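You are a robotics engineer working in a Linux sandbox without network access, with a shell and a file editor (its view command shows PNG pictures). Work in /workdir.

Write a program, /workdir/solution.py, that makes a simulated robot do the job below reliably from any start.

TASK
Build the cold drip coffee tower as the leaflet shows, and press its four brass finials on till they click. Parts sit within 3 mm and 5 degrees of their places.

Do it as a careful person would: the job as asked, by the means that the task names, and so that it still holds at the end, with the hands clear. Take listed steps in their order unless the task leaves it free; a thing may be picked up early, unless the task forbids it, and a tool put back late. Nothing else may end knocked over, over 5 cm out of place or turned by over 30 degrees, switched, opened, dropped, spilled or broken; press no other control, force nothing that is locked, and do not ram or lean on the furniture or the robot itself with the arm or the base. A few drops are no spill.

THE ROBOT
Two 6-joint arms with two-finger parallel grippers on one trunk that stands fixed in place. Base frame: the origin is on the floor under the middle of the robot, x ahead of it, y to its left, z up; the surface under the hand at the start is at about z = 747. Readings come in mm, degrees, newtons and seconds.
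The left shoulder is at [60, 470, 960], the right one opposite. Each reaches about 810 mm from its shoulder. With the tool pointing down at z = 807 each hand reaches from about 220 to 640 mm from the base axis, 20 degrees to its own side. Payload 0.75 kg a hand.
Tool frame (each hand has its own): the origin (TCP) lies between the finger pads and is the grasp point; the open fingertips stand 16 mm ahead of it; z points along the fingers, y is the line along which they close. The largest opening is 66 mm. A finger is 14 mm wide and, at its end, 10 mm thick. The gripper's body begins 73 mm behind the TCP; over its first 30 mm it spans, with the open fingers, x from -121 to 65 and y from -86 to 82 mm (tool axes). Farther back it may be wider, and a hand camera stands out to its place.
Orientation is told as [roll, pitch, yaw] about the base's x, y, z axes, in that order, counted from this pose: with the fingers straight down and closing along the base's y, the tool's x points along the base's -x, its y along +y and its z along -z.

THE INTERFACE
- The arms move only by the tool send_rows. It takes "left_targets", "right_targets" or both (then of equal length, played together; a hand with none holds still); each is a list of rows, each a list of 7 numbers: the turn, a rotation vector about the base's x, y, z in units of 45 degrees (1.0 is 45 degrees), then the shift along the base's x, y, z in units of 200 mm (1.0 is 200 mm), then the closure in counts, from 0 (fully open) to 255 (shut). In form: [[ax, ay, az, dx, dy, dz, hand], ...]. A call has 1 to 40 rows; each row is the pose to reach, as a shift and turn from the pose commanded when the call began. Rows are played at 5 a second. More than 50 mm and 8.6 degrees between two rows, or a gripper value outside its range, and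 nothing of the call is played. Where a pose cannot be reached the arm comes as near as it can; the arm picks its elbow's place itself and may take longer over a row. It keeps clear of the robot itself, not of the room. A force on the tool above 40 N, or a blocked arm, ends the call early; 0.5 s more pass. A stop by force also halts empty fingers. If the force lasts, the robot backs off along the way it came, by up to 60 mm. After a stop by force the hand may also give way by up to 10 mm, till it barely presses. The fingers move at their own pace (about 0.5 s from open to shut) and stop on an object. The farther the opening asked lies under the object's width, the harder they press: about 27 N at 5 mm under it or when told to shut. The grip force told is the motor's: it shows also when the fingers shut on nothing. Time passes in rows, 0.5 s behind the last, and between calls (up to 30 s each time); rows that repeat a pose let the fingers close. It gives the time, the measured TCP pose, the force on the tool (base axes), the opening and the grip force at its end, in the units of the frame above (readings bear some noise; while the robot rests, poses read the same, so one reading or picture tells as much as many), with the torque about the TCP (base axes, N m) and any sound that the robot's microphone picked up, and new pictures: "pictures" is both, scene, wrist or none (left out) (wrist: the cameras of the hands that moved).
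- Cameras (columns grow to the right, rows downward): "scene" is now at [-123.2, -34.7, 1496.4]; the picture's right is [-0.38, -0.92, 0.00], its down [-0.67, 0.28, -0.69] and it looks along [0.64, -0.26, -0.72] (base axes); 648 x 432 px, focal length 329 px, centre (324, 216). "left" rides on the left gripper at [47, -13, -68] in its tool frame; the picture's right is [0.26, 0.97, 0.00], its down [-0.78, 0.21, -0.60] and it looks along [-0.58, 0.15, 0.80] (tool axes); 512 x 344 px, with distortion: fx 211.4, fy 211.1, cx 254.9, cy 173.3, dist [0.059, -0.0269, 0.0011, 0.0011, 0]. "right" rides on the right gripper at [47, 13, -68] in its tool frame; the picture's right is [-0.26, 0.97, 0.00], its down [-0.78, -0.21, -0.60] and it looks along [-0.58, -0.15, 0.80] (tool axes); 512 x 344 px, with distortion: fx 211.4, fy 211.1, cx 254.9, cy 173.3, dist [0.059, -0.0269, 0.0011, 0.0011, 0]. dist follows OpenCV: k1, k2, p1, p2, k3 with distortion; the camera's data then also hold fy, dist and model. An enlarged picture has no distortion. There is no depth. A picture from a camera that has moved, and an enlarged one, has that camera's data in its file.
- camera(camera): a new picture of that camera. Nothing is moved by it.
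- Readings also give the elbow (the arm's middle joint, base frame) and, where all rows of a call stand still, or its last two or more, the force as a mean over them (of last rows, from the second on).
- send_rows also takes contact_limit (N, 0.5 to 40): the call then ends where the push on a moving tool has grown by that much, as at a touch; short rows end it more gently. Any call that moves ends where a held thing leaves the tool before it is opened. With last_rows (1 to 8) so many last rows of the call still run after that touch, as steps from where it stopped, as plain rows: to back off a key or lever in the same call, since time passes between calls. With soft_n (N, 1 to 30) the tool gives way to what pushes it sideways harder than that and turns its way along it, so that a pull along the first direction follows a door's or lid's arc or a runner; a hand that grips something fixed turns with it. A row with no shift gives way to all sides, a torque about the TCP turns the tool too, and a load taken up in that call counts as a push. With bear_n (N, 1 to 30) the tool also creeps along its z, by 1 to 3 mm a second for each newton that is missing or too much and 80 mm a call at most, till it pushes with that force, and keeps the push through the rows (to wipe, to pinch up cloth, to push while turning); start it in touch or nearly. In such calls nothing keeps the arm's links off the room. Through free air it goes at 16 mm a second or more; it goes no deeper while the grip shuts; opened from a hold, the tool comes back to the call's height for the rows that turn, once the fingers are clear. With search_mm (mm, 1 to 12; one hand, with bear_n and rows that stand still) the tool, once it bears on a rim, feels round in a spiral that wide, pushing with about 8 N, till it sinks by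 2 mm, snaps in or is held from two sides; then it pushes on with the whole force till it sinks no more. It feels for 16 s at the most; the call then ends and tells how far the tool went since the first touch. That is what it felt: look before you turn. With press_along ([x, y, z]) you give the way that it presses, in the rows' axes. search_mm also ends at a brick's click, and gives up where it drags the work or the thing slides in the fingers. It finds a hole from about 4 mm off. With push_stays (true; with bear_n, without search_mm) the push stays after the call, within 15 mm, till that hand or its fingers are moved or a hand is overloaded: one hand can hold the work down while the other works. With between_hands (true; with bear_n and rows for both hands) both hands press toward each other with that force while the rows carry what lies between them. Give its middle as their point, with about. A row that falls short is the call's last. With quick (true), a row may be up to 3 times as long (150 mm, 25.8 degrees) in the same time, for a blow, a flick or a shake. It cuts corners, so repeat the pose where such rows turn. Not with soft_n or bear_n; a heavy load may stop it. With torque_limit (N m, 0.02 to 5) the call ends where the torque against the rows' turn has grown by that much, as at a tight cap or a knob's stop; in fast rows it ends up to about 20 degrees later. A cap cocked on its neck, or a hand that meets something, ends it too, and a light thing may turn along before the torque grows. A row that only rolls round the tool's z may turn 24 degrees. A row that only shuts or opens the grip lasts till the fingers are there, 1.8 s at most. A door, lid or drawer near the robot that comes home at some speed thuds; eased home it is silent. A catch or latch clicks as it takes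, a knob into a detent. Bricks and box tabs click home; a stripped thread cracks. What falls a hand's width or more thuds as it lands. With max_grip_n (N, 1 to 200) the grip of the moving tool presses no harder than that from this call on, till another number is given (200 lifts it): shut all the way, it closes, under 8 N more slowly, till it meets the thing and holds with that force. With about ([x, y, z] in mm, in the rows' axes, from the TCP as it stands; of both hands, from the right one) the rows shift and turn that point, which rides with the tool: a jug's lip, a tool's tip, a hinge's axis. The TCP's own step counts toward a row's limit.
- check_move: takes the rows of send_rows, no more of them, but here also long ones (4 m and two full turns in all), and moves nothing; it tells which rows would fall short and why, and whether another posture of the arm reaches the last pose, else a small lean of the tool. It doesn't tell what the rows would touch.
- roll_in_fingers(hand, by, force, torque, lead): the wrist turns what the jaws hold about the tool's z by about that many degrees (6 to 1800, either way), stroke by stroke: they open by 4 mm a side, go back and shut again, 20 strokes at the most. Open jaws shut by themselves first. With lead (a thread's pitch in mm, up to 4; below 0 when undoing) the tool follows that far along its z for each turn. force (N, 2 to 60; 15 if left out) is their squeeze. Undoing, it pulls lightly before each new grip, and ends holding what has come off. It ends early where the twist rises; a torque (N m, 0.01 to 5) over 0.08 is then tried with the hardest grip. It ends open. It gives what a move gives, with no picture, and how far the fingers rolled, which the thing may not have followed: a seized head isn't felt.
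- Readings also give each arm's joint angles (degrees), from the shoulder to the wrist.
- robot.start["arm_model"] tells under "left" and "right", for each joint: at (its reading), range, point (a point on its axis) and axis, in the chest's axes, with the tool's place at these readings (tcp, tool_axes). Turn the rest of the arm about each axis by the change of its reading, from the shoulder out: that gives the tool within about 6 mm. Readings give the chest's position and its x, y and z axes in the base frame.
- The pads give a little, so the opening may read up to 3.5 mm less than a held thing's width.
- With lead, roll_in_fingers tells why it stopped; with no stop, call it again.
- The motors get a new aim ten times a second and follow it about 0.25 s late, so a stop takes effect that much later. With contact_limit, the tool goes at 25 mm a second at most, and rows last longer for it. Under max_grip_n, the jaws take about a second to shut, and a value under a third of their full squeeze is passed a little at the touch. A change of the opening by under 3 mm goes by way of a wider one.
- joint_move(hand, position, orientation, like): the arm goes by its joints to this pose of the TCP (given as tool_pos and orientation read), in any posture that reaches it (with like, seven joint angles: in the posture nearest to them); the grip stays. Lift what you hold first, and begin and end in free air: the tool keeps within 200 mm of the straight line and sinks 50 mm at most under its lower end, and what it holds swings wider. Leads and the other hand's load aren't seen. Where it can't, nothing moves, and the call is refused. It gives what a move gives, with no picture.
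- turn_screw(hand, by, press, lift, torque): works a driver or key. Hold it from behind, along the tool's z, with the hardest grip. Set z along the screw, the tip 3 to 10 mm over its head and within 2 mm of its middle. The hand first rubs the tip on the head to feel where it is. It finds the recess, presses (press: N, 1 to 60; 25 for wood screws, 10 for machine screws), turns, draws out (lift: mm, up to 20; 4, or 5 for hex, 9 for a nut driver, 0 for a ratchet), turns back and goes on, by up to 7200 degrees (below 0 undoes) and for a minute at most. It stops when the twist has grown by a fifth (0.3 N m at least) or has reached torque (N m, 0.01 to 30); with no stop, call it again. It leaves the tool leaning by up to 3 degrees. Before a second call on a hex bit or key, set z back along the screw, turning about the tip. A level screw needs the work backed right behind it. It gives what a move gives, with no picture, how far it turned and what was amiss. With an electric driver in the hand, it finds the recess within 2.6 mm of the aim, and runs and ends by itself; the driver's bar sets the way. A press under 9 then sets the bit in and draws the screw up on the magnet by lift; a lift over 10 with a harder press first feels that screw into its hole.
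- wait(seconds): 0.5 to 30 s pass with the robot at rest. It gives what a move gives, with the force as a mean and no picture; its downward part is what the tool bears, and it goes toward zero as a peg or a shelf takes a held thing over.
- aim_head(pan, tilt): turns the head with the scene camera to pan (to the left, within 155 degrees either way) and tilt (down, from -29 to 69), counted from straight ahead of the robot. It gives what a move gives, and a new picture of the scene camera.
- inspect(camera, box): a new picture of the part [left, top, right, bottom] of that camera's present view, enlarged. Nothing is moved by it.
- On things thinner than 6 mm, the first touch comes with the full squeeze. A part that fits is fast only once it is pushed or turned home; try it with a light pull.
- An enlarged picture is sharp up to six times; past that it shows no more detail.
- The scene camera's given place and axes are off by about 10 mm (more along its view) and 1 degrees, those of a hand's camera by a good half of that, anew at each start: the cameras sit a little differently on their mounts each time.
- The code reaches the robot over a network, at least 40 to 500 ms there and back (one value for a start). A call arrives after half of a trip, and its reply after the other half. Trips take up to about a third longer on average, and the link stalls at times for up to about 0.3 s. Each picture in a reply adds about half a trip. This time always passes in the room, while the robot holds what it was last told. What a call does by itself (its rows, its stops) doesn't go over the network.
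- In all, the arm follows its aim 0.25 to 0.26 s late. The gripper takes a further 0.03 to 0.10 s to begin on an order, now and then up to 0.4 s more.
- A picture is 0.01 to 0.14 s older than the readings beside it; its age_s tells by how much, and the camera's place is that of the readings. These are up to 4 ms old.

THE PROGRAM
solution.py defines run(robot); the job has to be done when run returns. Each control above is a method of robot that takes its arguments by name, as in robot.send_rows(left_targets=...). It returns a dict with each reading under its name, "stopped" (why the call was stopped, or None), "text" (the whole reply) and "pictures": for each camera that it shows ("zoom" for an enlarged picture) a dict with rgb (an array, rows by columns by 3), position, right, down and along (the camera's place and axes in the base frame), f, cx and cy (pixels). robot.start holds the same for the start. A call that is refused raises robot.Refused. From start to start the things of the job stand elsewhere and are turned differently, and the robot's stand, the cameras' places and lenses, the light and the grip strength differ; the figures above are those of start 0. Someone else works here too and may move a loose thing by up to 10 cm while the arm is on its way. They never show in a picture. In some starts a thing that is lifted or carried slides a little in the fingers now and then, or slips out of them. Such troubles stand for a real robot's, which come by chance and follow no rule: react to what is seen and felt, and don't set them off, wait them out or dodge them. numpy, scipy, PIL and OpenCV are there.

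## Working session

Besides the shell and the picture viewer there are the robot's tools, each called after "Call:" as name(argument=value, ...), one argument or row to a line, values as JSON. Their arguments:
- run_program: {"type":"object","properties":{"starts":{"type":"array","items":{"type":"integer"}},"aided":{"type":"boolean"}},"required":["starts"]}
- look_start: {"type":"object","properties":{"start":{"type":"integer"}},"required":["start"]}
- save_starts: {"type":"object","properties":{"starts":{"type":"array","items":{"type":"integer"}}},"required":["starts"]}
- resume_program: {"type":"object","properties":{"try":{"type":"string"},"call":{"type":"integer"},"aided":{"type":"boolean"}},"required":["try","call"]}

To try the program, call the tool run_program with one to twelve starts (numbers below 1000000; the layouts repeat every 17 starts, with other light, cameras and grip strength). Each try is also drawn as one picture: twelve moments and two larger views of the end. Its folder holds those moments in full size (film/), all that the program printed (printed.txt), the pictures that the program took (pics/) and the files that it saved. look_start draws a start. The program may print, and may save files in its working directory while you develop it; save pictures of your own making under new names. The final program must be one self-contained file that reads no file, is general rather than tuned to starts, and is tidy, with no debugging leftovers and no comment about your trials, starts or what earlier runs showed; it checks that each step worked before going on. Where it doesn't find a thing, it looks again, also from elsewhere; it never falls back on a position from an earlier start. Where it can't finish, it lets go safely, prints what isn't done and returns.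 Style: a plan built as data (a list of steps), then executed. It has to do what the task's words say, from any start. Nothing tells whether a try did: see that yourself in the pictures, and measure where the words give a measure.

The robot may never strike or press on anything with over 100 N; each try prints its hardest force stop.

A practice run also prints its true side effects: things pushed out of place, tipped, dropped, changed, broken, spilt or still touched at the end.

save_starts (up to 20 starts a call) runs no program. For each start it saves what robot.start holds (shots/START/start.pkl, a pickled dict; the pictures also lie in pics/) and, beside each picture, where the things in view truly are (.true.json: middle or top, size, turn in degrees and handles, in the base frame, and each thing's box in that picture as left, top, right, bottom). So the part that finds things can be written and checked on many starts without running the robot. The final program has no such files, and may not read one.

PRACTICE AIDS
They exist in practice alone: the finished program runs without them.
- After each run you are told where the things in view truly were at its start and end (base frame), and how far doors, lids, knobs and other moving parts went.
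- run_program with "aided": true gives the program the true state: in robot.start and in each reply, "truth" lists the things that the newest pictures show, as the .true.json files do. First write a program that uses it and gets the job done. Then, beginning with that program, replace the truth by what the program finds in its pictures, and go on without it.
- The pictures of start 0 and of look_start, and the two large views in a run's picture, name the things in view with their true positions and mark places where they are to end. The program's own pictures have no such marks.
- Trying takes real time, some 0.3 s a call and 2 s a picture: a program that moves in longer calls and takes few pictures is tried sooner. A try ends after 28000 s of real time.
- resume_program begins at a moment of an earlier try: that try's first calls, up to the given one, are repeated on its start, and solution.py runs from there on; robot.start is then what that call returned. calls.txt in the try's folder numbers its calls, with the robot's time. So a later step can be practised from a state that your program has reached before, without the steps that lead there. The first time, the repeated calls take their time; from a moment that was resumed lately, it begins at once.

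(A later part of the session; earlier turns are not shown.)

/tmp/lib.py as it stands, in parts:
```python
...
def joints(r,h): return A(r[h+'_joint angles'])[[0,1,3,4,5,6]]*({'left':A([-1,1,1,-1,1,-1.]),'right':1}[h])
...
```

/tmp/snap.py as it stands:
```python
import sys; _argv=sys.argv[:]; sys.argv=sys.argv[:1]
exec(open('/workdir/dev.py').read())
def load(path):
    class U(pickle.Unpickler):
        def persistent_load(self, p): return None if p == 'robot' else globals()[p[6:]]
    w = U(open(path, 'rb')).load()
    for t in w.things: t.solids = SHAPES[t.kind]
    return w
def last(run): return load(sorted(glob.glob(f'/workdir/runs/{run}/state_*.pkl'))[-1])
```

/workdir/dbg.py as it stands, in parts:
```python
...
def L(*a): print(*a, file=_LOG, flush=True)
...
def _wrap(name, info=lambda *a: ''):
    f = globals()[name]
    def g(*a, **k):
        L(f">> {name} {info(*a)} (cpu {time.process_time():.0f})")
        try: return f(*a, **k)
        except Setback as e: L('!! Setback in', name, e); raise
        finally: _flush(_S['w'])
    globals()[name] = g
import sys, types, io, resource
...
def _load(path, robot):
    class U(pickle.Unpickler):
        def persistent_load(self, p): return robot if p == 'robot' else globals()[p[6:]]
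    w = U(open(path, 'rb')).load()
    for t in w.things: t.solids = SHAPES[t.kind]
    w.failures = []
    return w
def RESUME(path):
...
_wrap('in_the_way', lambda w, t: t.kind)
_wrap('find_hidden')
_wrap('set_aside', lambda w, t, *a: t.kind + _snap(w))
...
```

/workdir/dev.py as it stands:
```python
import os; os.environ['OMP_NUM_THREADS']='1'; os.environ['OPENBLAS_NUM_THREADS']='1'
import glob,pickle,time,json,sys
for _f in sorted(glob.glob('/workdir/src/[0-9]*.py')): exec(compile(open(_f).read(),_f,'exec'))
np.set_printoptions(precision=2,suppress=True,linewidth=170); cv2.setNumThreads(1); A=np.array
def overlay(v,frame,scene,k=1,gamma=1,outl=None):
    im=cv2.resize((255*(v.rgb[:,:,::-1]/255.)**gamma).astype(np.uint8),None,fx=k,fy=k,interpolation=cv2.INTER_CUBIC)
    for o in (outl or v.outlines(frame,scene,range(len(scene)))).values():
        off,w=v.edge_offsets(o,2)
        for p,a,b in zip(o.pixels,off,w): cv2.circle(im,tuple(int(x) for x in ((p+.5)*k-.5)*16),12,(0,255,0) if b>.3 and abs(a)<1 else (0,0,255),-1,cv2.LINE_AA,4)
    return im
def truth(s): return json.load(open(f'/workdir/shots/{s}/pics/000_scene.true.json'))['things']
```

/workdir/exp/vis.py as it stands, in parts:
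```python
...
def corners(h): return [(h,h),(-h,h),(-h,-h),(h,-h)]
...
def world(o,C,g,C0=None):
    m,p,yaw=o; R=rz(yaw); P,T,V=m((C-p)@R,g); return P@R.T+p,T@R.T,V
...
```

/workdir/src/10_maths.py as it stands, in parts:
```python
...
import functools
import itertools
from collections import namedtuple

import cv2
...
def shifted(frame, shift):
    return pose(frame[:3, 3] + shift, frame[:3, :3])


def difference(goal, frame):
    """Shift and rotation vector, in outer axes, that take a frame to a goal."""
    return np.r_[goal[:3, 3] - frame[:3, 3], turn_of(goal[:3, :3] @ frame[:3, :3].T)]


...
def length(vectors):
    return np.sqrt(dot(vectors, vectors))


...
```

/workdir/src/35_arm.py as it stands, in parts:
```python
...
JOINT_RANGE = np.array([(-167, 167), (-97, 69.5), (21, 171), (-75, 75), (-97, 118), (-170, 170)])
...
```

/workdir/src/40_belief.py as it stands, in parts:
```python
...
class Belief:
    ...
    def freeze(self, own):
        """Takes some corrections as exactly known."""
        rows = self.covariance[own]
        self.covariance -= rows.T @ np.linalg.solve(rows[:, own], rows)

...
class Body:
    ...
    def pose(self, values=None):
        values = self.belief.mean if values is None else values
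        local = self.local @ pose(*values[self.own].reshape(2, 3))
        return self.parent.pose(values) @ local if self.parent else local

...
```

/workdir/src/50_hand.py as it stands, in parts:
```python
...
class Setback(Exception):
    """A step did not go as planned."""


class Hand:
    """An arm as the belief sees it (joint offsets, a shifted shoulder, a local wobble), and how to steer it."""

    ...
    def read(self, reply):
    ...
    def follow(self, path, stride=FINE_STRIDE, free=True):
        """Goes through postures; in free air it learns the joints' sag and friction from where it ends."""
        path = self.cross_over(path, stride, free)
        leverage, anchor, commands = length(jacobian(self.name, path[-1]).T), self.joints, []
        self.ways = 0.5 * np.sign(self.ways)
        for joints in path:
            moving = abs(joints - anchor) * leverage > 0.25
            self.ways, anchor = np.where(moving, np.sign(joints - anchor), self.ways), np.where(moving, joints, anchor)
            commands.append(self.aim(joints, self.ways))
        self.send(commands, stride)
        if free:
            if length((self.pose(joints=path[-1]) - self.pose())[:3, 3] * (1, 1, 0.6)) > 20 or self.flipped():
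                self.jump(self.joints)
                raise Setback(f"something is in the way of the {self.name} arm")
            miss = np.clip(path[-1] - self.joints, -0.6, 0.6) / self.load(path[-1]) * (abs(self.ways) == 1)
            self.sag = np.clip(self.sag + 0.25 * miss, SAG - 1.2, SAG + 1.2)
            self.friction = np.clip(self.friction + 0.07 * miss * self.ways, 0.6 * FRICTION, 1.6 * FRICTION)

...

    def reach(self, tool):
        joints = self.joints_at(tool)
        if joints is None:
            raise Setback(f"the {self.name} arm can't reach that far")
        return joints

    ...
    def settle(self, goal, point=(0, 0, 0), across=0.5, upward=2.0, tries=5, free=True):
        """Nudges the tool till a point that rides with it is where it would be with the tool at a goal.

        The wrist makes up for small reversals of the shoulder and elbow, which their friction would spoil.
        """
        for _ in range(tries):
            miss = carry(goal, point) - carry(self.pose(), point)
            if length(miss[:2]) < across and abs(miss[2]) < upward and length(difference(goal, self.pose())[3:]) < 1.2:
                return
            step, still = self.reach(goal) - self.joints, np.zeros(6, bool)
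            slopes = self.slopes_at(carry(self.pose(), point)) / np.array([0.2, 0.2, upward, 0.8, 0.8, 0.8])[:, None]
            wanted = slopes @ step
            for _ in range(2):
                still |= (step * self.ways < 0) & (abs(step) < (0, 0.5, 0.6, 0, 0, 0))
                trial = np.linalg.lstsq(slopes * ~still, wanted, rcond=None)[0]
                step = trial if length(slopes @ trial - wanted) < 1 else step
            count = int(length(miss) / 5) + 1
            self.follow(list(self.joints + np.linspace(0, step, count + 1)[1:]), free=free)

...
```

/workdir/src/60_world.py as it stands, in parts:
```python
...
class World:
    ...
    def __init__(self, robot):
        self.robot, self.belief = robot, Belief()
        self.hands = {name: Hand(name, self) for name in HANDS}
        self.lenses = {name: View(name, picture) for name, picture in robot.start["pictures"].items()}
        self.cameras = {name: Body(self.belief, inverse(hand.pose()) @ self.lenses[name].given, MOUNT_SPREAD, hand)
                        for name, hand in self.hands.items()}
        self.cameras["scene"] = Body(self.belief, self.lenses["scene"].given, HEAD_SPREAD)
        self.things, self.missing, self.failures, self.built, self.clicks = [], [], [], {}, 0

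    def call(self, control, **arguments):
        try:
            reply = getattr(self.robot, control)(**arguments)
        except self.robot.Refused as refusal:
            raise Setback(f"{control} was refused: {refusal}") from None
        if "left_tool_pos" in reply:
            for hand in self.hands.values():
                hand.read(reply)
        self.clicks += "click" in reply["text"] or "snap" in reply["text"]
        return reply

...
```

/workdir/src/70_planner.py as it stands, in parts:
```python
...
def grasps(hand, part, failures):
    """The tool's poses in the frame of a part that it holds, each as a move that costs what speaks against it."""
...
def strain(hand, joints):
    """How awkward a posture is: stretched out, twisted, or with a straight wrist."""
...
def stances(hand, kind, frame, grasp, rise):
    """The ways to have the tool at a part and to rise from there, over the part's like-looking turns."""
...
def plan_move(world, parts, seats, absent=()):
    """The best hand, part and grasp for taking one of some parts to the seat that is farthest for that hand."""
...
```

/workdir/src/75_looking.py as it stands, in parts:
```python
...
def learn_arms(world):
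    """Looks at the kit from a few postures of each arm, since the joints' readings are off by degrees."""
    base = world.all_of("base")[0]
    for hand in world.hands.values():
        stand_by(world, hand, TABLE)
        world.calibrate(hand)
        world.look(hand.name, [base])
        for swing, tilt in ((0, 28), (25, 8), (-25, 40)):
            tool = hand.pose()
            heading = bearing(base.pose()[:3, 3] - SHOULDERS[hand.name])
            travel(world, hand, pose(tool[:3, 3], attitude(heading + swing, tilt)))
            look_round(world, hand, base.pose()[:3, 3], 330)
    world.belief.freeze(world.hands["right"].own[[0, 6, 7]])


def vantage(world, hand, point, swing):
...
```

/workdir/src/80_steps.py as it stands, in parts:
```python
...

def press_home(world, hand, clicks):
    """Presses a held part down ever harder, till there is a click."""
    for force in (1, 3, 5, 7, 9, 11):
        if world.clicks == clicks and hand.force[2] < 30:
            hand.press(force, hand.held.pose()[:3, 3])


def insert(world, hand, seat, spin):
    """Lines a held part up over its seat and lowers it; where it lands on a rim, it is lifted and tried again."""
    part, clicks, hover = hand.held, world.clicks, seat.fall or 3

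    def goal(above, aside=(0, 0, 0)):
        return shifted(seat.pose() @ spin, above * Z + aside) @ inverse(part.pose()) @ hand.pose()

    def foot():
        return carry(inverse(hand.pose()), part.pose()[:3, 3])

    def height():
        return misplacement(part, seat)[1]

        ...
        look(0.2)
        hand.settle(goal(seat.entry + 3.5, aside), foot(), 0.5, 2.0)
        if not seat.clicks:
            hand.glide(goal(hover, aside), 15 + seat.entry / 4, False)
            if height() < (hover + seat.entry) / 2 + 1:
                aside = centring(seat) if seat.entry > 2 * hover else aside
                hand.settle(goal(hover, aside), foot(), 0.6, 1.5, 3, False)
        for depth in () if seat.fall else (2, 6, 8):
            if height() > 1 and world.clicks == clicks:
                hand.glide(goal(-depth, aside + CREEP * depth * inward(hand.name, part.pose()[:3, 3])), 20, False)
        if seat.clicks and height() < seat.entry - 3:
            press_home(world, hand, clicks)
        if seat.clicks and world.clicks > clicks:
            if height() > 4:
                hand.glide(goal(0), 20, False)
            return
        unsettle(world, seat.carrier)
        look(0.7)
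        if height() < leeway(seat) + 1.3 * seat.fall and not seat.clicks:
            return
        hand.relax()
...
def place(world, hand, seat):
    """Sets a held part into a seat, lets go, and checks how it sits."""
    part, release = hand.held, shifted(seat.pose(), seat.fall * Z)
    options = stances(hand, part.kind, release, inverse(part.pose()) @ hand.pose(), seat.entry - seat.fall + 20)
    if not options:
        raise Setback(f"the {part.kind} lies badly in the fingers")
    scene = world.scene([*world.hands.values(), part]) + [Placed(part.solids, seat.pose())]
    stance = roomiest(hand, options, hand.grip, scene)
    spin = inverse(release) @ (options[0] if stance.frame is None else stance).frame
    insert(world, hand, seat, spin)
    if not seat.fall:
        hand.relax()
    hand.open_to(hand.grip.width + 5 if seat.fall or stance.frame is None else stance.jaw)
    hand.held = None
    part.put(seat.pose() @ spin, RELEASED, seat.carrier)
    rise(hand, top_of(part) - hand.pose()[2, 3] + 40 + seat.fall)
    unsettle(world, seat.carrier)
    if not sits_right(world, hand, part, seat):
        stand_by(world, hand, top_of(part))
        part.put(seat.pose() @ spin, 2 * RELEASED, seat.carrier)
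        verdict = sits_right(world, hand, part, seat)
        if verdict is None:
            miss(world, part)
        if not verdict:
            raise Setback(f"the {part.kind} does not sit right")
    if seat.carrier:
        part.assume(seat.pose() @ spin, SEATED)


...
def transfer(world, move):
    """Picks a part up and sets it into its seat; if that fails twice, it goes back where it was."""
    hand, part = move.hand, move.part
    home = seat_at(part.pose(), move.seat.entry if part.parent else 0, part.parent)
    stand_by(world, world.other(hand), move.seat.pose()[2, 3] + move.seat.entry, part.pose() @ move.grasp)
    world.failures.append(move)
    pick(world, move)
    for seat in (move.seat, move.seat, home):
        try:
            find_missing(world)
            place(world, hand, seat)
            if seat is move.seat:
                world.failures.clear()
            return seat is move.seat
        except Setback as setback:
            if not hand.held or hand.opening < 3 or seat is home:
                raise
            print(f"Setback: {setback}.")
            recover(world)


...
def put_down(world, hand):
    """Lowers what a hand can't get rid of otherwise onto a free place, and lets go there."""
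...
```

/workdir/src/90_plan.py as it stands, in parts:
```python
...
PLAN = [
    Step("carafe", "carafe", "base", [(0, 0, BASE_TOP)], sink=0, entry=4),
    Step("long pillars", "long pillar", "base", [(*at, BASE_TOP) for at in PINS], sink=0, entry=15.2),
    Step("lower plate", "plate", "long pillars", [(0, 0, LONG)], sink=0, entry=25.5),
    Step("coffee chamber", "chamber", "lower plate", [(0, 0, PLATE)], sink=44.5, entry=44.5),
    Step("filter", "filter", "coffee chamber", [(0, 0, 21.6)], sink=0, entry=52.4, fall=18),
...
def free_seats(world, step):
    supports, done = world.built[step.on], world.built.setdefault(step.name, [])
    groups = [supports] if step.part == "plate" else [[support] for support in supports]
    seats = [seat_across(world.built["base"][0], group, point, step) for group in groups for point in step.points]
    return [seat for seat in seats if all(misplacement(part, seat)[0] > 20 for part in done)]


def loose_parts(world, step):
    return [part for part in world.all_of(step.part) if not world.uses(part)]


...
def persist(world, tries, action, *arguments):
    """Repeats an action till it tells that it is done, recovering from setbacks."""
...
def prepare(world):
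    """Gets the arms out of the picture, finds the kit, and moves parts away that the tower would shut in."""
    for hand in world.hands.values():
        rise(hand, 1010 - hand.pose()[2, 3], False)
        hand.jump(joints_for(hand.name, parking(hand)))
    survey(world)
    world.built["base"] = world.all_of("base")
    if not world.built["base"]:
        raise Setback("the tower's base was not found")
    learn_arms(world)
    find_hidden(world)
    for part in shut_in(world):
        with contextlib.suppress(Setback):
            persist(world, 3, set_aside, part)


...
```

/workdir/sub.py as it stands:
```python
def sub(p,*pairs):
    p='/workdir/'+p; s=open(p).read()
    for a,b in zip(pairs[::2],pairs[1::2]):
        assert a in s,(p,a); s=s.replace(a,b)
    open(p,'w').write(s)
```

```bash
cd /workdir; cat src/70_planner.py; cat src/35_arm.py
```

```text
# ---------------------------------------------------------------- choosing grasps and paths

# A way to hold a part: its width there, the height on it that the fingertips reach down to, how far aside from
# its axis, how far ahead of the tool's point the fingers take it, and how little it is liked.
Grip = namedtuple("Grip", "width floor aside ahead cost")
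GRIPS = {
    "carafe": [Grip(58, 20, 0, 6, 0), Grip(58, 30, 0, 8, 1), Grip(44, 56, 0, 12, 3)],
    "long pillar": [Grip(17, 68, 0, 6, 0), Grip(17, 81, 0, 8, 0.5), Grip(19, 97, 0, 11, 1.5), Grip(17, 60, 0, 12, 3)],
    "short pillar": [Grip(17, 36, 0, 6, 0), Grip(17, 44, 0, 9, 0.5), Grip(19, 57, 0, 11, 1.5), Grip(17, 36, 0, 12, 3)],
    "plate": [Grip(42, floor, side, 7, cost) for side in (-42, 42) for floor, cost in ((-3, 0), (2, 2))],
    "chamber": [Grip(44, 60, 0, 9, 0), Grip(56, 46, 0, 11, 1.5), Grip(44, 33, 0, 9, 1)],
    "filter": [Grip(12.6, 39.5, 0, 12, 0)],
    "finial": [Grip(17.4, 3, 0, 11, 0), Grip(17.4, 5, 0, 13, 3)],
    "jar": [Grip(58, 68, 0, 6, 0), Grip(58, 77, 0, 8, 0.5)],
    "lid": [Grip(22, 15.5, 0, 11, 0)],
    "needle": [Grip(17, 93, 0, 9, 0), Grip(17, 95, 0, 12, 3)],
}
# For a part that stands, lies or is upside down: the tool's tilts from its axis, the rolls, and the handiest tilt.
APPROACHES = [
    ([0, 10, 20, 28, 35, 41, 46, 50, 54, 58, 62, 67, 73, 79], [0], 20),
    ([8, 15, 22, 30, 38, 46, 54, 62, 70, 79, 90, 101, 112, 122, 132, 142], [0, 180], 65),
    ([112, 118, 124, 130, 137, 145, 152], [0, 180], 130),
]
SPINS = [pose(turn=spin * Z) for spin in range(0, 360, 10)]
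Stance = namedtuple("Stance", "cost frame joints jaw", defaults=[None] * 3)
Move = namedtuple("Move", "cost hand part grip tilt grasp jaw seat", defaults=[None] * 7)


def skin(solids, step):
    """Points spread over some solids."""
    points = []
    for solid in solids:
        if isinstance(solid, Turned):
            points += [edge for edge, _ in solid.edges(1e3 * X, step)]
        else:
            pairs = itertools.combinations(solid.corners, 2)
            points += [np.linspace(start, end, int(length(end - start) / step) + 2) for start, end in pairs]
    points = np.vstack(points)
    return points[np.unique(np.round(points / step * 1.5), axis=0, return_index=True)[1]]


@functools.lru_cache(maxsize=None)
def gripper_skin(hand, opening):
    """Points on a gripper, and the room that each of them needs."""
    pads = grid((-7, 2, 10), (0, 10), (0, 8, 16)) + Y * opening / 2
    points = np.vstack([pads, pads * (1, -1, 1), skin(fingers(opening), 8), skin(housing(hand), 18)])
    return points, np.interp(points[:, 2], (-200, -66, -45, 0), (15, 4, 3, 0.7))


def room(points, scene, floor=TABLE):
    """How far each point is from the table and from all that stands in a scene, up to 60 mm."""
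    gaps = np.minimum(points[:, 2] - floor, 60)
    for solids, frame in scene:
        local = carry(inverse(frame), points)
        low, high = local.min(0) - 60, local.max(0) + 60
        for solid in solids:
            least, most = solid.corners.min(0), solid.corners.max(0)
            if (least < high).all() and (most > low).all():
                near = ((local > least - 60) & (local < most + 60)).all(1)
                gaps[near] = np.minimum(gaps[near], solid.distance(local[near]))
    return gaps


def arm_points(hand, joints, points, needs):
    """Where some points of the tool and the forearm are in a posture, with the room that they need."""
    elbow, _, wrist = linkage(hand.name, joints)[1][2:5]
    return np.vstack([carry(hand.pose(joints=joints), points), np.linspace(elbow, wrist, 8)]), np.r_[needs, [34] * 8]


def upright(frame):
    return frame[2, 2] > 0.9


def grasps(hand, part, failures):
    """The tool's poses in the frame of a part that it holds, each as a move that costs what speaks against it."""
    tilts, rolls, handiest = APPROACHES[round(lean_of(part.pose()) / 90)]
    for grip, tilt, roll in itertools.product(GRIPS[part.kind], tilts, rolls):
        grasp = pose((0, grip.aside, 0), attitude(0, tilt) @ rotation(roll * Z)) @ pose((-PAD_X, 0, -grip.ahead))
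        grasp = shifted(grasp, Z * (grip.floor - carry(grasp, fingers(0)[0].corners[:4])[:, 2].min()))
        grudge = sum(2 * np.exp(-abs(tilt - failure.tilt) / 25) for failure in failures
                     if failure.hand is hand and failure.part is part)
        yield Move(grip.cost + ((tilt - handiest) / 35) ** 2 + grudge, hand, part, grip, tilt, grasp)


def strain(hand, joints):
    """How awkward a posture is: stretched out, twisted, or with a straight wrist."""
    if joints is None or (joints < JOINT_RANGE[:, 0]).any() or (joints > JOINT_RANGE[:, 1]).any():
        return np.inf
    bend, twist, pitch, roll = joints[2] - ELBOW_OFFSET, *np.abs(joints[3:])
    if pitch < 7:
        return np.inf
    return (24 / bend) ** 3 + (twist / 55) ** 4 + (16 / pitch) ** 3 + (roll / 120) ** 2 + np.exp((joints[1] - 67) / 2)


def within_reach(hand, frame, grasp):
    """A quick test that the wrist is near enough to the shoulder; at upright parts the tool never faces backward."""
    tool = frame @ grasp
    wrist = tool[:3, 3] - WRIST_TO_TOOL * tool[:3, 2] - SHOULDERS[hand.name]
    facing = wrist[:2] @ (tool[:2, 2] - tool[:2, 0]) if upright(frame) else -tool[2, 2] - 0.3
    return wrist @ wrist < 612 ** 2 and facing > 0


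def stances(hand, kind, frame, grasp, rise):
    """The ways to have the tool at a part and to rise from there, over the part's like-looking turns."""
    found = []
    for spin in SPINS[::9 if kind == "plate" else 1]:
        spun = frame @ spin
        if not within_reach(hand, spun, grasp):
            continue
        joints = hand.joints_at(spun @ grasp)
        if strain(hand, joints) < np.inf:
            raised = hand.joints_at(shifted(spun @ grasp, rise * Z))
            if strain(hand, raised) < np.inf and raised[4] * joints[4] > 0:
                found.append(Stance(0.7 * strain(hand, joints) + 0.3 * strain(hand, raised), spun, joints))
    return sorted(found, key=lambda stance: stance.cost)


def roomiest(hand, options, grip, scene, bound=np.inf):
    """The best of some stances, with the opening for it, counting how near the gripper comes to anything."""
    best = Stance(bound)
    for stance in options:
        for gap, dislike in ((16, 0), (7, 1.5), (4, 3)):
            if stance.cost + dislike >= best.cost:
                break
            jaw = min(grip.width + gap, FULL_OPENING)
            points, needs = gripper_skin(hand.name, jaw)
            places, needed = arm_points(hand, stance.joints, points, needs)
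            spare, depths = room(places, scene) - needed, np.r_[points[:, 2], [-np.inf] * 8]
            if spare[depths < -72].min() < 0:
                break
            crowding = 2 * np.exp(-spare[depths > -20].min() / 2) + 6 * np.exp(-spare[depths <= -20].min() / 6)
            if spare.min() > 0 and stance.cost + dislike + crowding < best.cost:
                best = stance._replace(cost=stance.cost + dislike + crowding, jaw=jaw)
    return best


def plan_move(world, parts, seats, absent=()):
    """The best hand, part and grasp for taking one of some parts to the seat that is farthest for that hand."""
    options, kind, absent = [], parts[0].kind, [*world.hands.values(), *absent]
    for hand in world.hands.values():
        seat = max(seats, key=lambda seat: length(seat.pose()[:3, 3] - SHOULDERS[hand.name]))
        release = shifted(seat.pose(), seat.fall * Z)
        for move in (move for part in parts for move in grasps(hand, part, world.failures)):
            picks = stances(hand, kind, move.part.pose(), move.grasp, 60)
            puts = picks and stances(hand, kind, release, move.grasp, seat.entry - seat.fall + 20)
            if puts:
                options.append((move._replace(seat=seat), picks, puts))
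    best, scene = Move(np.inf), world.scene(absent)
    for move, picks, puts in sorted(options, key=lambda option: option[0].cost + option[1][0].cost + option[2][0].cost):
        pick = roomiest(move.hand, picks, move.grip, scene, best.cost - move.cost - puts[0].cost)
        if pick.frame is not None:
            after = world.scene([*absent, move.part]) + [Placed(move.part.solids, move.seat.pose())]
            put = roomiest(move.hand, puts, move.grip, after, best.cost - move.cost - pick.cost)
            if put.frame is not None:
                grasp = inverse(move.part.pose()) @ pick.frame @ move.grasp
                best = move._replace(cost=move.cost + pick.cost + put.cost, grasp=grasp, jaw=pick.jaw)
    return best if best.hand else None


def raised_to(hand, joints, level):
    """A posture with the tool lifted to a level, drawn toward the shoulder as far as that needs."""
    tool = hand.pose(joints=joints)
    for back in range(0, 200, 10):
        raised = hand.joints_at(shifted(tool, Z * max(level - tool[2, 3], 0) + inward(hand.name, tool[:3, 3]) * back))
        if raised is not None and raised[2] > JOINT_RANGE[2, 0] + 2 and raised[4] < JOINT_RANGE[4, 1]:
            return raised
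    return joints


def route(world, hand, goal):
    """Postures that lead to a goal, only as high as is needed to pass everything with room to spare."""
    points, needs = gripper_skin(hand.name, round(hand.opening))
    if hand.held:
        load = carry(inverse(hand.pose()) @ hand.held.pose(), skin(hand.held.solids, 12))
        points, needs = np.vstack([points, load]), np.r_[needs, np.zeros(len(load))]
    scene, best = world.scene([hand, hand.held]), (-np.inf, None)
    for level in (0, 880, 930, 980, 1030, 1080, 1140, 1200):
        corners = [hand.joints, raised_to(hand, hand.joints, level), raised_to(hand, goal, level), goal]
        path = [hand.joints]
        for start, end in zip(corners, corners[1:]):
            step = difference(linkage(hand.name, end)[0], linkage(hand.name, start)[0])
            count = max(length(step[:3]) / 30, length(step[3:]) / 7, np.abs(end - start).max() / 8)
            path += list(np.linspace(start, end, int(count + 0.95) + 1)[1:])
        places, needed = zip(*(arm_points(hand, joints, points, needs) for joints in path))
        spare = (room(np.vstack(places), scene).reshape(len(path), -1) - needed)[:, :-8].min(1)
        spare = np.minimum(spare, (np.array(places)[..., 2].min(1) - TABLE - 50) / 2)
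        track = np.array(places)[:, 0, :2]
        wanted = np.minimum(*(spare[end] + 0.4 * length(track - track[end]) for end in (0, -1)))
        best = max(best, ((spare - np.minimum(wanted, 22)).min(), path[1:] or [goal]), key=lambda option: option[0])
        if best[0] > -1.5:
            break
    before = best[1][-2] if len(best[1]) > 1 else hand.joints
    return best[1][:-1] + [before + share * (goal - before) for share in (0.55, 0.85, 1)]


def rise(hand, by, free=True):
    """Takes the tool up, straight if it can."""
    hand.glide(hand.pose(joints=raised_to(hand, hand.joints, hand.pose()[2, 3] + by)), 40, free)


def travel(world, hand, tool):
    """Takes the tool through free air to a pose, gently if it holds something."""
    hand.follow(route(world, hand, hand.reach(tool)), 18 if hand.held else 45)


# ---------------------------------------------------------------- the arms' geometry

SHOULDERS = {"left": np.array([60.0, 470, 960]), "right": np.array([60.0, -470, 960])}
JOINT_AXES = np.array([Z, Y, Y, X, Y, X])
LINKS = np.array([(0, 0, 0), (59.55, 0, 300), (200, 0, 0), (100, 0, 0), (70, 0, 0), (129.7, 0, 0)])
JOINT_RANGE = np.array([(-167, 167), (-97, 69.5), (21, 171), (-75, 75), (-97, 118), (-170, 170)])
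TOOL_DOWN = np.diag([-1.0, 1, -1])
FLANGE = rotation(-90 * Y) @ TOOL_DOWN
UPPER_ARM, FOREARM, WRIST_TO_TOOL = length(LINKS[1]), 300.0, 199.7
ELBOW_OFFSET = np.degrees(np.arctan2(LINKS[1, 0], LINKS[1, 2]))


def linkage(hand, joints):
    """The tool's pose, and each joint's place and axis."""
    turn, place, places, axes = np.eye(3), SHOULDERS[hand], [], []
    for axis, angle, link in zip(JOINT_AXES, joints - (0, 0, 90, 0, 0, 0), LINKS):
        turn = turn @ rotation(axis * angle)
        places.append(place)
        axes.append(turn @ axis)
        place = place + turn @ link
    return pose(place, turn @ FLANGE), np.array(places), np.array(axes)


def jacobian(hand, joints):
    """The tool's shift and turn for each degree of each joint."""
    tool, places, axes = linkage(hand, joints)
    return np.hstack([np.radians(np.cross(axes, tool[:3, 3] - places)), axes]).T


def joints_for(hand, tool):
    """The elbow-up joint angles for a pose of the tool, or None if it is out of reach."""
    wrist = carry(tool, -WRIST_TO_TOOL * Z) - SHOULDERS[hand]
    span = length(wrist)
    if not 100 < span < UPPER_ARM + FOREARM:
        return None
    lift = np.degrees(np.arccos((UPPER_ARM ** 2 + span ** 2 - FOREARM ** 2) / (2 * UPPER_ARM * span)))
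    bend = np.degrees(np.arccos((UPPER_ARM ** 2 + FOREARM ** 2 - span ** 2) / (2 * UPPER_ARM * FOREARM)))
    waist, elbow = bearing(wrist), 180 - bend + ELBOW_OFFSET
    shoulder = 90 - bearing((length(wrist[:2]), wrist[2])) - lift - ELBOW_OFFSET
    rest = (rotation(waist * Z) @ rotation((shoulder + elbow - 90) * Y)).T @ tool[:3, :3] @ FLANGE.T
    side = 1 if rest[2, 0] < 0 else -1
    return np.array([waist, shoulder, elbow, bearing(side * np.array([-rest[2, 0], rest[1, 0]])),
                     side * np.degrees(np.arccos(np.clip(rest[0, 0], -1, 1))),
                     bearing(side * np.array([rest[0, 2], rest[0, 1]]))])


def inward(hand, point):
    """The level direction from a point toward the shoulder of an arm."""
    return unit((SHOULDERS[hand] - point) * (1, 1, 0))


def attitude(heading, tilt):
    """The tool leaning out from straight down toward a heading, with its fingers closing level."""
    return rotation(heading * Z) @ rotation(-tilt * Y) @ TOOL_DOWN
```

```bash
cd /workdir; ls runs/039_start225/state_* | tr '\n' ' ' | sed 's/runs.039_start225.state_//g'; echo; grep -n "pick filter" -B3 runs/039_start225/log.txt | head -5 | cut -c1-120; cat > /tmp/f225.py <<'E'
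exec(open('/tmp/snap.py').read())
import re
t=open('/workdir/runs/039_start225/log.txt').read(); i=t.index('>> pick filter'); n=int(re.findall(r'#(\d+) ',t[:t.index('>> bring filter')])[-1])
f=[s for s in sorted(glob.glob('/workdir/runs/039_start225/state_*.pkl')) if int(s[-8:-4])>=n][0]; print(f)
w=load(f); w.failures=[]
for h in w.hands.values(): h.world=w
step=PLAN[4]; parts,seats=loose_parts(w,step),free_seats(w,step)
m=plan_move(w,parts,seats); print(m.cost,m.hand.name,m.tilt)
seat=m.seat; release=shifted(seat.pose(),seat.fall*Z)
for g in grasps(m.hand,parts[0],[]):
    s=stances(m.hand,'filter',release,g.grasp,seat.entry-seat.fall+20)
    print(g.tilt,len(s),[ (round(x.cost,1),x.joints.round()) for x in s[:2]])
E
python3 /tmp/f225.py
```

```text
0037.pkl 0080.pkl 0124.pkl 0168.pkl 0209.pkl 0248.pkl 0292.pkl 0337.pkl 0385.pkl 0432.pkl 0475.pkl 0515.pkl 0558.pkl 0600.pkl 0635.pkl 0680.pkl 0711.pkl 0723.pkl 0769.pkl 0785.pkl 
392-  [337] right f211: plate 0.43/0.7/0.2 long 0.73/0.0/0.0 long 0.39/0.5/0.1 chamb 0.69/0.7/0.6
393-  == FREE chamber q0.83 part-seat [0.9 1.  0.7] lean 0.4 corr [ 0.4  1.1  0.7  0.1 -0.5  0.1]
394->> bring filter (cpu 180)
395:>> pick filter right tilt 35 h 39.5 jaw 28.6 cost 3.1 at [ 534.9 -108.5  747.7] (cpu 181)
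--
/workdir/runs/039_start225/state_0337.pkl
3.083184880744004 right 35
0 0 []
10 0 []
20 0 []
28 0 []
35 3 [(np.float64(1.5), array([53., 50., 41., -1., 52., -4.])), (np.float64(2.0), array([ 55.,  51.,  40., -10.,  53.,  11.]))]
41 7 [(np.float64(0.3), array([53., 45., 53., -0., 39., -5.])), (np.float64(0.3), array([ 55.,  46.,  53., -13.,  41.,  14.]))]
46 8 [(np.float64(0.3), array([52., 42., 61.,  1., 30., -6.])), (np.float64(0.3), array([ 55.,  43.,  60., -17.,  31.,  17.]))]
50 9 [(np.float64(0.4), array([ 49.,  42.,  64.,  24.,  27., -36.])), (np.float64(0.4), array([ 55.,  41.,  65., -22.,  24.,  22.]))]
54 9 [(np.float64(0.7), array([ 49.,  41.,  69.,  34.,  21., -46.])), (np.float64(0.8), array([ 56.,  40.,  70., -30.,  18.,  31.]))]
58 10 [(np.float64(1.5), array([ 46.,  42.,  68.,  57.,  28., -74.])), (np.float64(1.6), array([ 49.,  40.,  72.,  50.,  16., -62.]))]
62 7 [(np.float64(2.2), array([ 40.,  52.,  52.,  62.,  52., -88.])), (np.float64(2.5), array([ 43.,  46.,  63.,  66.,  39., -88.]))]
67 3 [(np.float64(3.3), array([ 40.,  52.,  55.,  71.,  51., -96.])), (np.float64(3.7), array([ 38.,  61.,  37.,  65.,  65., -90.]))]
73 5 [(np.float64(1.1), array([ 56.,  40.,  83.,  31., -20., -30.])), (np.float64(1.6), array([ 52.,  40.,  84., -14., -18.,   8.]))]
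79 6 [(np.float64(0.3), array([ 52.,  41.,  86., -10., -27.,   5.])), (np.float64(0.3), array([ 56.,  41.,  85.,  21., -29., -20.]))]
```

```bash
cd /workdir; grep -B4 -A8 "^REFUSED" runs/039_start224/log.txt | grep -v "^  \[" | cut -c1-250; grep -B4 -A6 "^REFUSED" runs/036_start201/log.txt | grep -v "^  \[" | cut -c1-250; grep -c "^REFUSED" runs/03[5679]*/log.txt | grep -v ":0"
```

```text
>> place long pillar seat [475.1 -79.1 766.9] (cpu 141)
#185 t350 send l x15 p[246.7 209.5 949.4] F[-0.5  0.7  5.1] g66.1 0.0  
#186 t357 send r x32 p[469.  -84.7 978.1] F[ 8.   5.6 -4. ] g17.1 30.7  
REFUSED joint_move was refused: it found no way there; nothing moved
!! Setback in place joint_move was refused: it found no way there; nothing moved
#187 t360 wait  
#188 t361 join l x0 p[245.5 210.7 947. ] F[-2.1  2.6 -3.5] g66.1 0.0  
#189 t362 join r x0 p[468.4 -84.9 978.2] F[ 0.9 -0.3 -0.4] g17.1 30.8  
>> place long pillar seat [475.1 -79.1 766.9] (cpu 142)
REFUSED joint_move was refused: it found no way there; nothing moved
!! Setback in place joint_move was refused: it found no way there; nothing moved
#190 t364 wait  
#191 t365 join l x0 p[245.6 210.5 947.3] F[ 0.7  0.  -0.1] g66.1 0.1  
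#192 t366 join r x0 p[468.8 -84.9 979. ] F[ 0.3 -0.6 -1.2] g17.1 31.3  
>> place long pillar seat [ 740.6 -155.5  756.5] (cpu 142)
#193 t374 send r x35 p[ 732.6 -157.4  903.5] F[-2.6 -0.2  1.6] g17.1 31.3  
  == held carafe q0.74 part-seat [0.9 1.1 2.7] lean 2.7 corr [-15.1  -0.5   4.5  -0.5  18.2   1.8]
#206 t437 send r x6 p[430.8 -30.3 822.5] F[-1.8 -0.7  0.5] g56.8 32.2  
#207 t439 send r x7 p[431.8 -30.9 835.2] F[ 2.9  3.5 -7.3] g56.8 32.2  
REFUSED joint_move was refused: it found no way there; nothing moved
!! Setback in place joint_move was refused: it found no way there; nothing moved
#208 t442 wait  
#209 t444 join l x0 p[258.1 216.6 952. ] F[-0.7 -0.2 -1.8] g66.0 0.1  
#210 t445 join r x0 p[432.3 -30.4 837.6] F[ 2.   1.1 -2. ] g56.8 31.5  
>> place carafe seat [429.1 -34.  766.8] (cpu 174)
#211 t451 send r x26 p[429.2 -34.8 843. ] F[2.2 2.  3.5] g56.8 31.6  
runs/036_start201/log.txt:1
runs/039_start224/log.txt:2
```

```bash
cd /workdir; cat > /tmp/j224.py <<'E'
exec(open('/tmp/snap.py').read())
for run,ns in (('039_start224',(186,)),('036_start201',(207,))):
    D=pickle.load(open(f'/workdir/runs/{run}/moves.pkl','rb'))
    for d in D:
        if d['hand']=='right' and ns[0]-4<=d['n']<=ns[0]+(8 if run[-1]=='4' else 5): print(run,d['n'],d['q0'].round(),d['q'].round(), None if d['path'] is None else d['path'][-1].round())
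E
python3 /tmp/j224.py; grep -E "^>> p" runs/039_start224/log.txt | sed -n 7,14p | cut -c1-120; grep -E "^18[5-9] |^19[0-3] " runs/039_start224/calls.txt | cut -c1-200
```

```text
039_start224 183 [ 28.  61.  45. -33.  19.  35.] [ 28.  56.  42. -24.  26.  26.] [ 28.  56.  42. -25.  26.  26.]
039_start224 186 [ 28.  56.  42. -24.  26.  26.] [ 41.  16. 105.  86.   6. -95.] [ 41.  16. 105.  86.   6. -95.]
039_start224 193 [ 41.  16. 105.  86.   6. -95.] [ 28.  58.  45. -34.  22.  34.] [ 28.  58.  45. -34.  21.  34.]
036_start201 206 [ 48.  34. 100.  62.   6. -66.] [ 48.  34. 100.  60.   6. -63.] None
036_start201 207 [ 48.  34. 100.  60.   6. -63.] [ 48.  33. 100.  47.   7. -50.] [ 48.  33. 100.  46.   7. -49.]
036_start201 211 [ 48.  32. 100.  47.   7. -50.] [  35.   52.   62.   47.   75. -104.] [  35.   52.   61.   48.   75. -104.]
>> pick long pillar right tilt 58 h 97 jaw 35 cost 5.8 at [ 739.9 -155.8  756.3] (cpu 140)
>> place long pillar seat [475.1 -79.1 766.9] (cpu 141)
>> place long pillar seat [475.1 -79.1 766.9] (cpu 142)
>> place long pillar seat [ 740.6 -155.5  756.5] (cpu 142)
>> pick long pillar right tilt 54 h 97 jaw 35 cost 7.6 at [ 738.1 -155.4  756.7] (cpu 150)
>> place long pillar seat [475.5 -78.8 766.9] (cpu 150)
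>> pick long pillar right tilt 62 h 97 jaw 35 cost 6.5 at [ 740.8 -105.3  756.7] (cpu 157)
>> place long pillar seat [379.  -79.  767.1] (cpu 158)
185 349.8 s send_rows
186 357.3 s send_rows
187 359.9 s wait
188 360.8 s joint_move
189 361.6 s joint_move
190 364.3 s wait
191 365.1 s joint_move
192 365.9 s joint_move
193 373.9 s send_rows
```

```bash
cd /workdir; head -30 src/10_maths.py; python3 - <<'E'
exec(open('/workdir/sub.py').read())
sub('src/60_world.py',
 'self.things, self.missing, self.failures, self.built, self.clicks = [], [], [], {}, 0',
 'self.things, self.missing, self.failures, self.built, self.latched = [], [], [], {}, False',
 '''        self.clicks += "click" in reply["text"] or "snap" in reply["text"]
''','''        for sound in re.findall("click|snap|pop", reply["text"].partition("heard:")[2]):
            self.latched = sound != "pop"
''')
sub('src/80_steps.py',
 'def press_home(world, hand, clicks):','def press_home(world, hand):',
 'if world.clicks == clicks and hand.force[2] < 30:','if not world.latched and hand.force[2] < 30:',
 'part, clicks, hover = hand.held, world.clicks, seat.fall or 3','part, hover, world.latched = hand.held, seat.fall or 3, False',
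 'if height() > 1 and world.clicks == clicks:','if height() > 1 and not (seat.clicks and world.latched):',
 'press_home(world, hand, clicks)','press_home(world, hand)',
 'if seat.clicks and world.clicks > clicks:','if seat.clicks and world.latched:',
 '''            raise Setback(f"the {part.kind} does not sit right")
''','''            raise Setback(f"the {part.kind} does not sit right")
    if seat.clicks and not world.latched:
        raise Setback(f"the {part.kind} has popped off its catch")
''')
sub('src/50_hand.py',
 '''            miss = np.clip(path[-1] - self.joints, -0.6, 0.6) / self.load(path[-1]) * (abs(self.ways) == 1)
''','''            telling = (abs(self.ways) == 1) & (not self.bears())
            miss = np.clip(path[-1] - self.joints, -0.6, 0.6) / self.load(path[-1]) * telling
''',
 '''    def reach(self, tool):''','''    def bears(self):
        """Whether the tool rests on something, by more than the joints' friction can feign."""
        return self.force[2] > 18

    def reach(self, tool):''',
 '''            if length(miss[:2]) < across and abs(miss[2]) < upward and length(difference(goal, self.pose())[3:]) < 1.2:
                return
''','''            if length(miss[:2]) < across and abs(miss[2]) < upward and length(difference(goal, self.pose())[3:]) < 1.2:
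                return
            if miss[2] < 0 and self.bears():
                return
''',
 '''    """A step did not go as planned."""
''','''    """A step did not go as planned."""


SETBACKS = (Setback, LookupError, ValueError)  # the last two arise where a picture holds nothing to work with
''')
sub('src/70_planner.py',
 '0.7 * strain(hand, joints) + 0.3 * strain(hand, raised)','(strain(hand, joints) + strain(hand, raised)) / 2',
 '''        best = max(best, ((spare - np.minimum(wanted, 22)).min(), path[1:] or [goal]), key=lambda option: option[0])
''','''        twisted = max(abs(corner[3]) for corner in corners[1:3]) > JOINT_RANGE[3, 1] + 3
        merit = (spare - np.minimum(wanted, 22)).min() - 4 * twisted
        best = max(best, (merit, path[1:] or [goal]), key=lambda option: option[0])
''')
sub('src/90_plan.py',
 '''        except Setback as setback:
            print(f"Setback: {setback}.")
            upset = True''','''        except SETBACKS as setback:
            print(f"Setback: {setback}.")
            upset = True''',
 '    learn_arms(world)\n','    persist(world, 3, learn_arms)\n',
 '''    except Setback as setback:
        print(f"Giving up''','''    except SETBACKS as setback:
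        print(f"Giving up''',
 '''        with contextlib.suppress(Setback):
            put_down(world, hand)''','''        with contextlib.suppress(*SETBACKS):
            put_down(world, hand)''')
sub('src/75_looking.py','''    world.belief.freeze(world.hands["right"].own[[0, 6, 7]])
''','''    world.belief.freeze(world.hands["right"].own[[0, 6, 7]])
    return True
''')
sub('src/10_maths.py','import itertools\n','import itertools\nimport re\n')
sub('dbg.py',"        except Setback as e: L('!! Setback in', name, e); raise\n","        except Setback as e: L('!! Setback in', name, e); raise\n        except Exception as e: L('!! BUG in', name, traceback.format_exc()); print('BUG', repr(e)); raise\n",
 "_wrap('find_hidden')","_wrap('find_hidden'); _wrap('learn_arms')",
 "    w.failures = []\n    return w","    w.failures = []; w.latched = False\n    return w")
E
python3 - <<'E'
import pickle,glob,numpy as np
F=[]
for f in glob.glob('/workdir/runs/03[67]*/moves.pkl'):
    for d in pickle.load(open(f,'rb')):
        if d['free']: F.append(d['F'][2])
F=np.array(F); print(len(F),np.percentile(F,[0.1,1,50,99,99.9,100]),(F>18).sum())
E
```

```text
"""Builds the cold drip coffee tower with two soft arms, guided by the head and hand cameras.

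Lengths are in mm and angles in degrees. Poses are 4 x 4 matrices.
"""
import contextlib
import copy
import functools
import itertools
from collections import namedtuple

import cv2
import numpy as np
from scipy.spatial import ConvexHull
from scipy.spatial.distance import cdist
from scipy.spatial.transform import Rotation

TABLE = 747.0
HANDS = ("left", "right")
X, Y, Z = np.eye(3)
RANDOM = np.random.default_rng(0)


# ---------------------------------------------------------------- poses

def rotation(vector):
    return cv2.Rodrigues(np.radians(np.asarray(vector, float)))[0]


def turn_of(matrix):
    return np.degrees(Rotation.from_matrix(matrix[:3, :3]).as_rotvec())
7223 [-9.7    -7.5     1.9     7.2    14.0112 19.9   ] 2
```

```bash
cd /workdir; ls src; wc -l src/*; cat build.sh; awk 'length>120 {print FILENAME": "FNR}' src/*; head -5 src/65_survey.py; ls runs | tail -20
```

```text
10_maths.py
20_shapes.py
30_view.py
35_arm.py
40_belief.py
45_find.py
50_hand.py
60_world.py
65_survey.py
70_planner.py
75_looking.py
77_again.py
80_steps.py
90_plan.py
    86 src/10_maths.py
   197 src/20_shapes.py
   140 src/30_view.py
    56 src/35_arm.py
   182 src/40_belief.py
    94 src/45_find.py
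   207 src/50_hand.py
   132 src/60_world.py
    81 src/65_survey.py
   207 src/70_planner.py
   120 src/75_looking.py
   126 src/77_again.py
   319 src/80_steps.py
   138 src/90_plan.py
  2085 total
#!/bin/bash
# build.sh [extra files]: dev build; build.sh final: clean build
cd /workdir
if [ "$1" = final ]; then cat src/[0-9]*.py > solution.py; else cat src/[0-9]*.py dbg.py "$@" > solution.py; fi
python3 -m py_compile solution.py && wc -l solution.py


# ---------------------------------------------------------------- the survey of the table

WORKPLACE = (230, 800, -660, 600)
037_start217
037_start218
037_start219
037_start220
037_start221
037_start222
037_start223
038_start215
039_start224
039_start225
039_start226
039_start227
039_start228
039_start229
039_start230
039_start231
039_start232
039_start233
039_start236
039_start237
```

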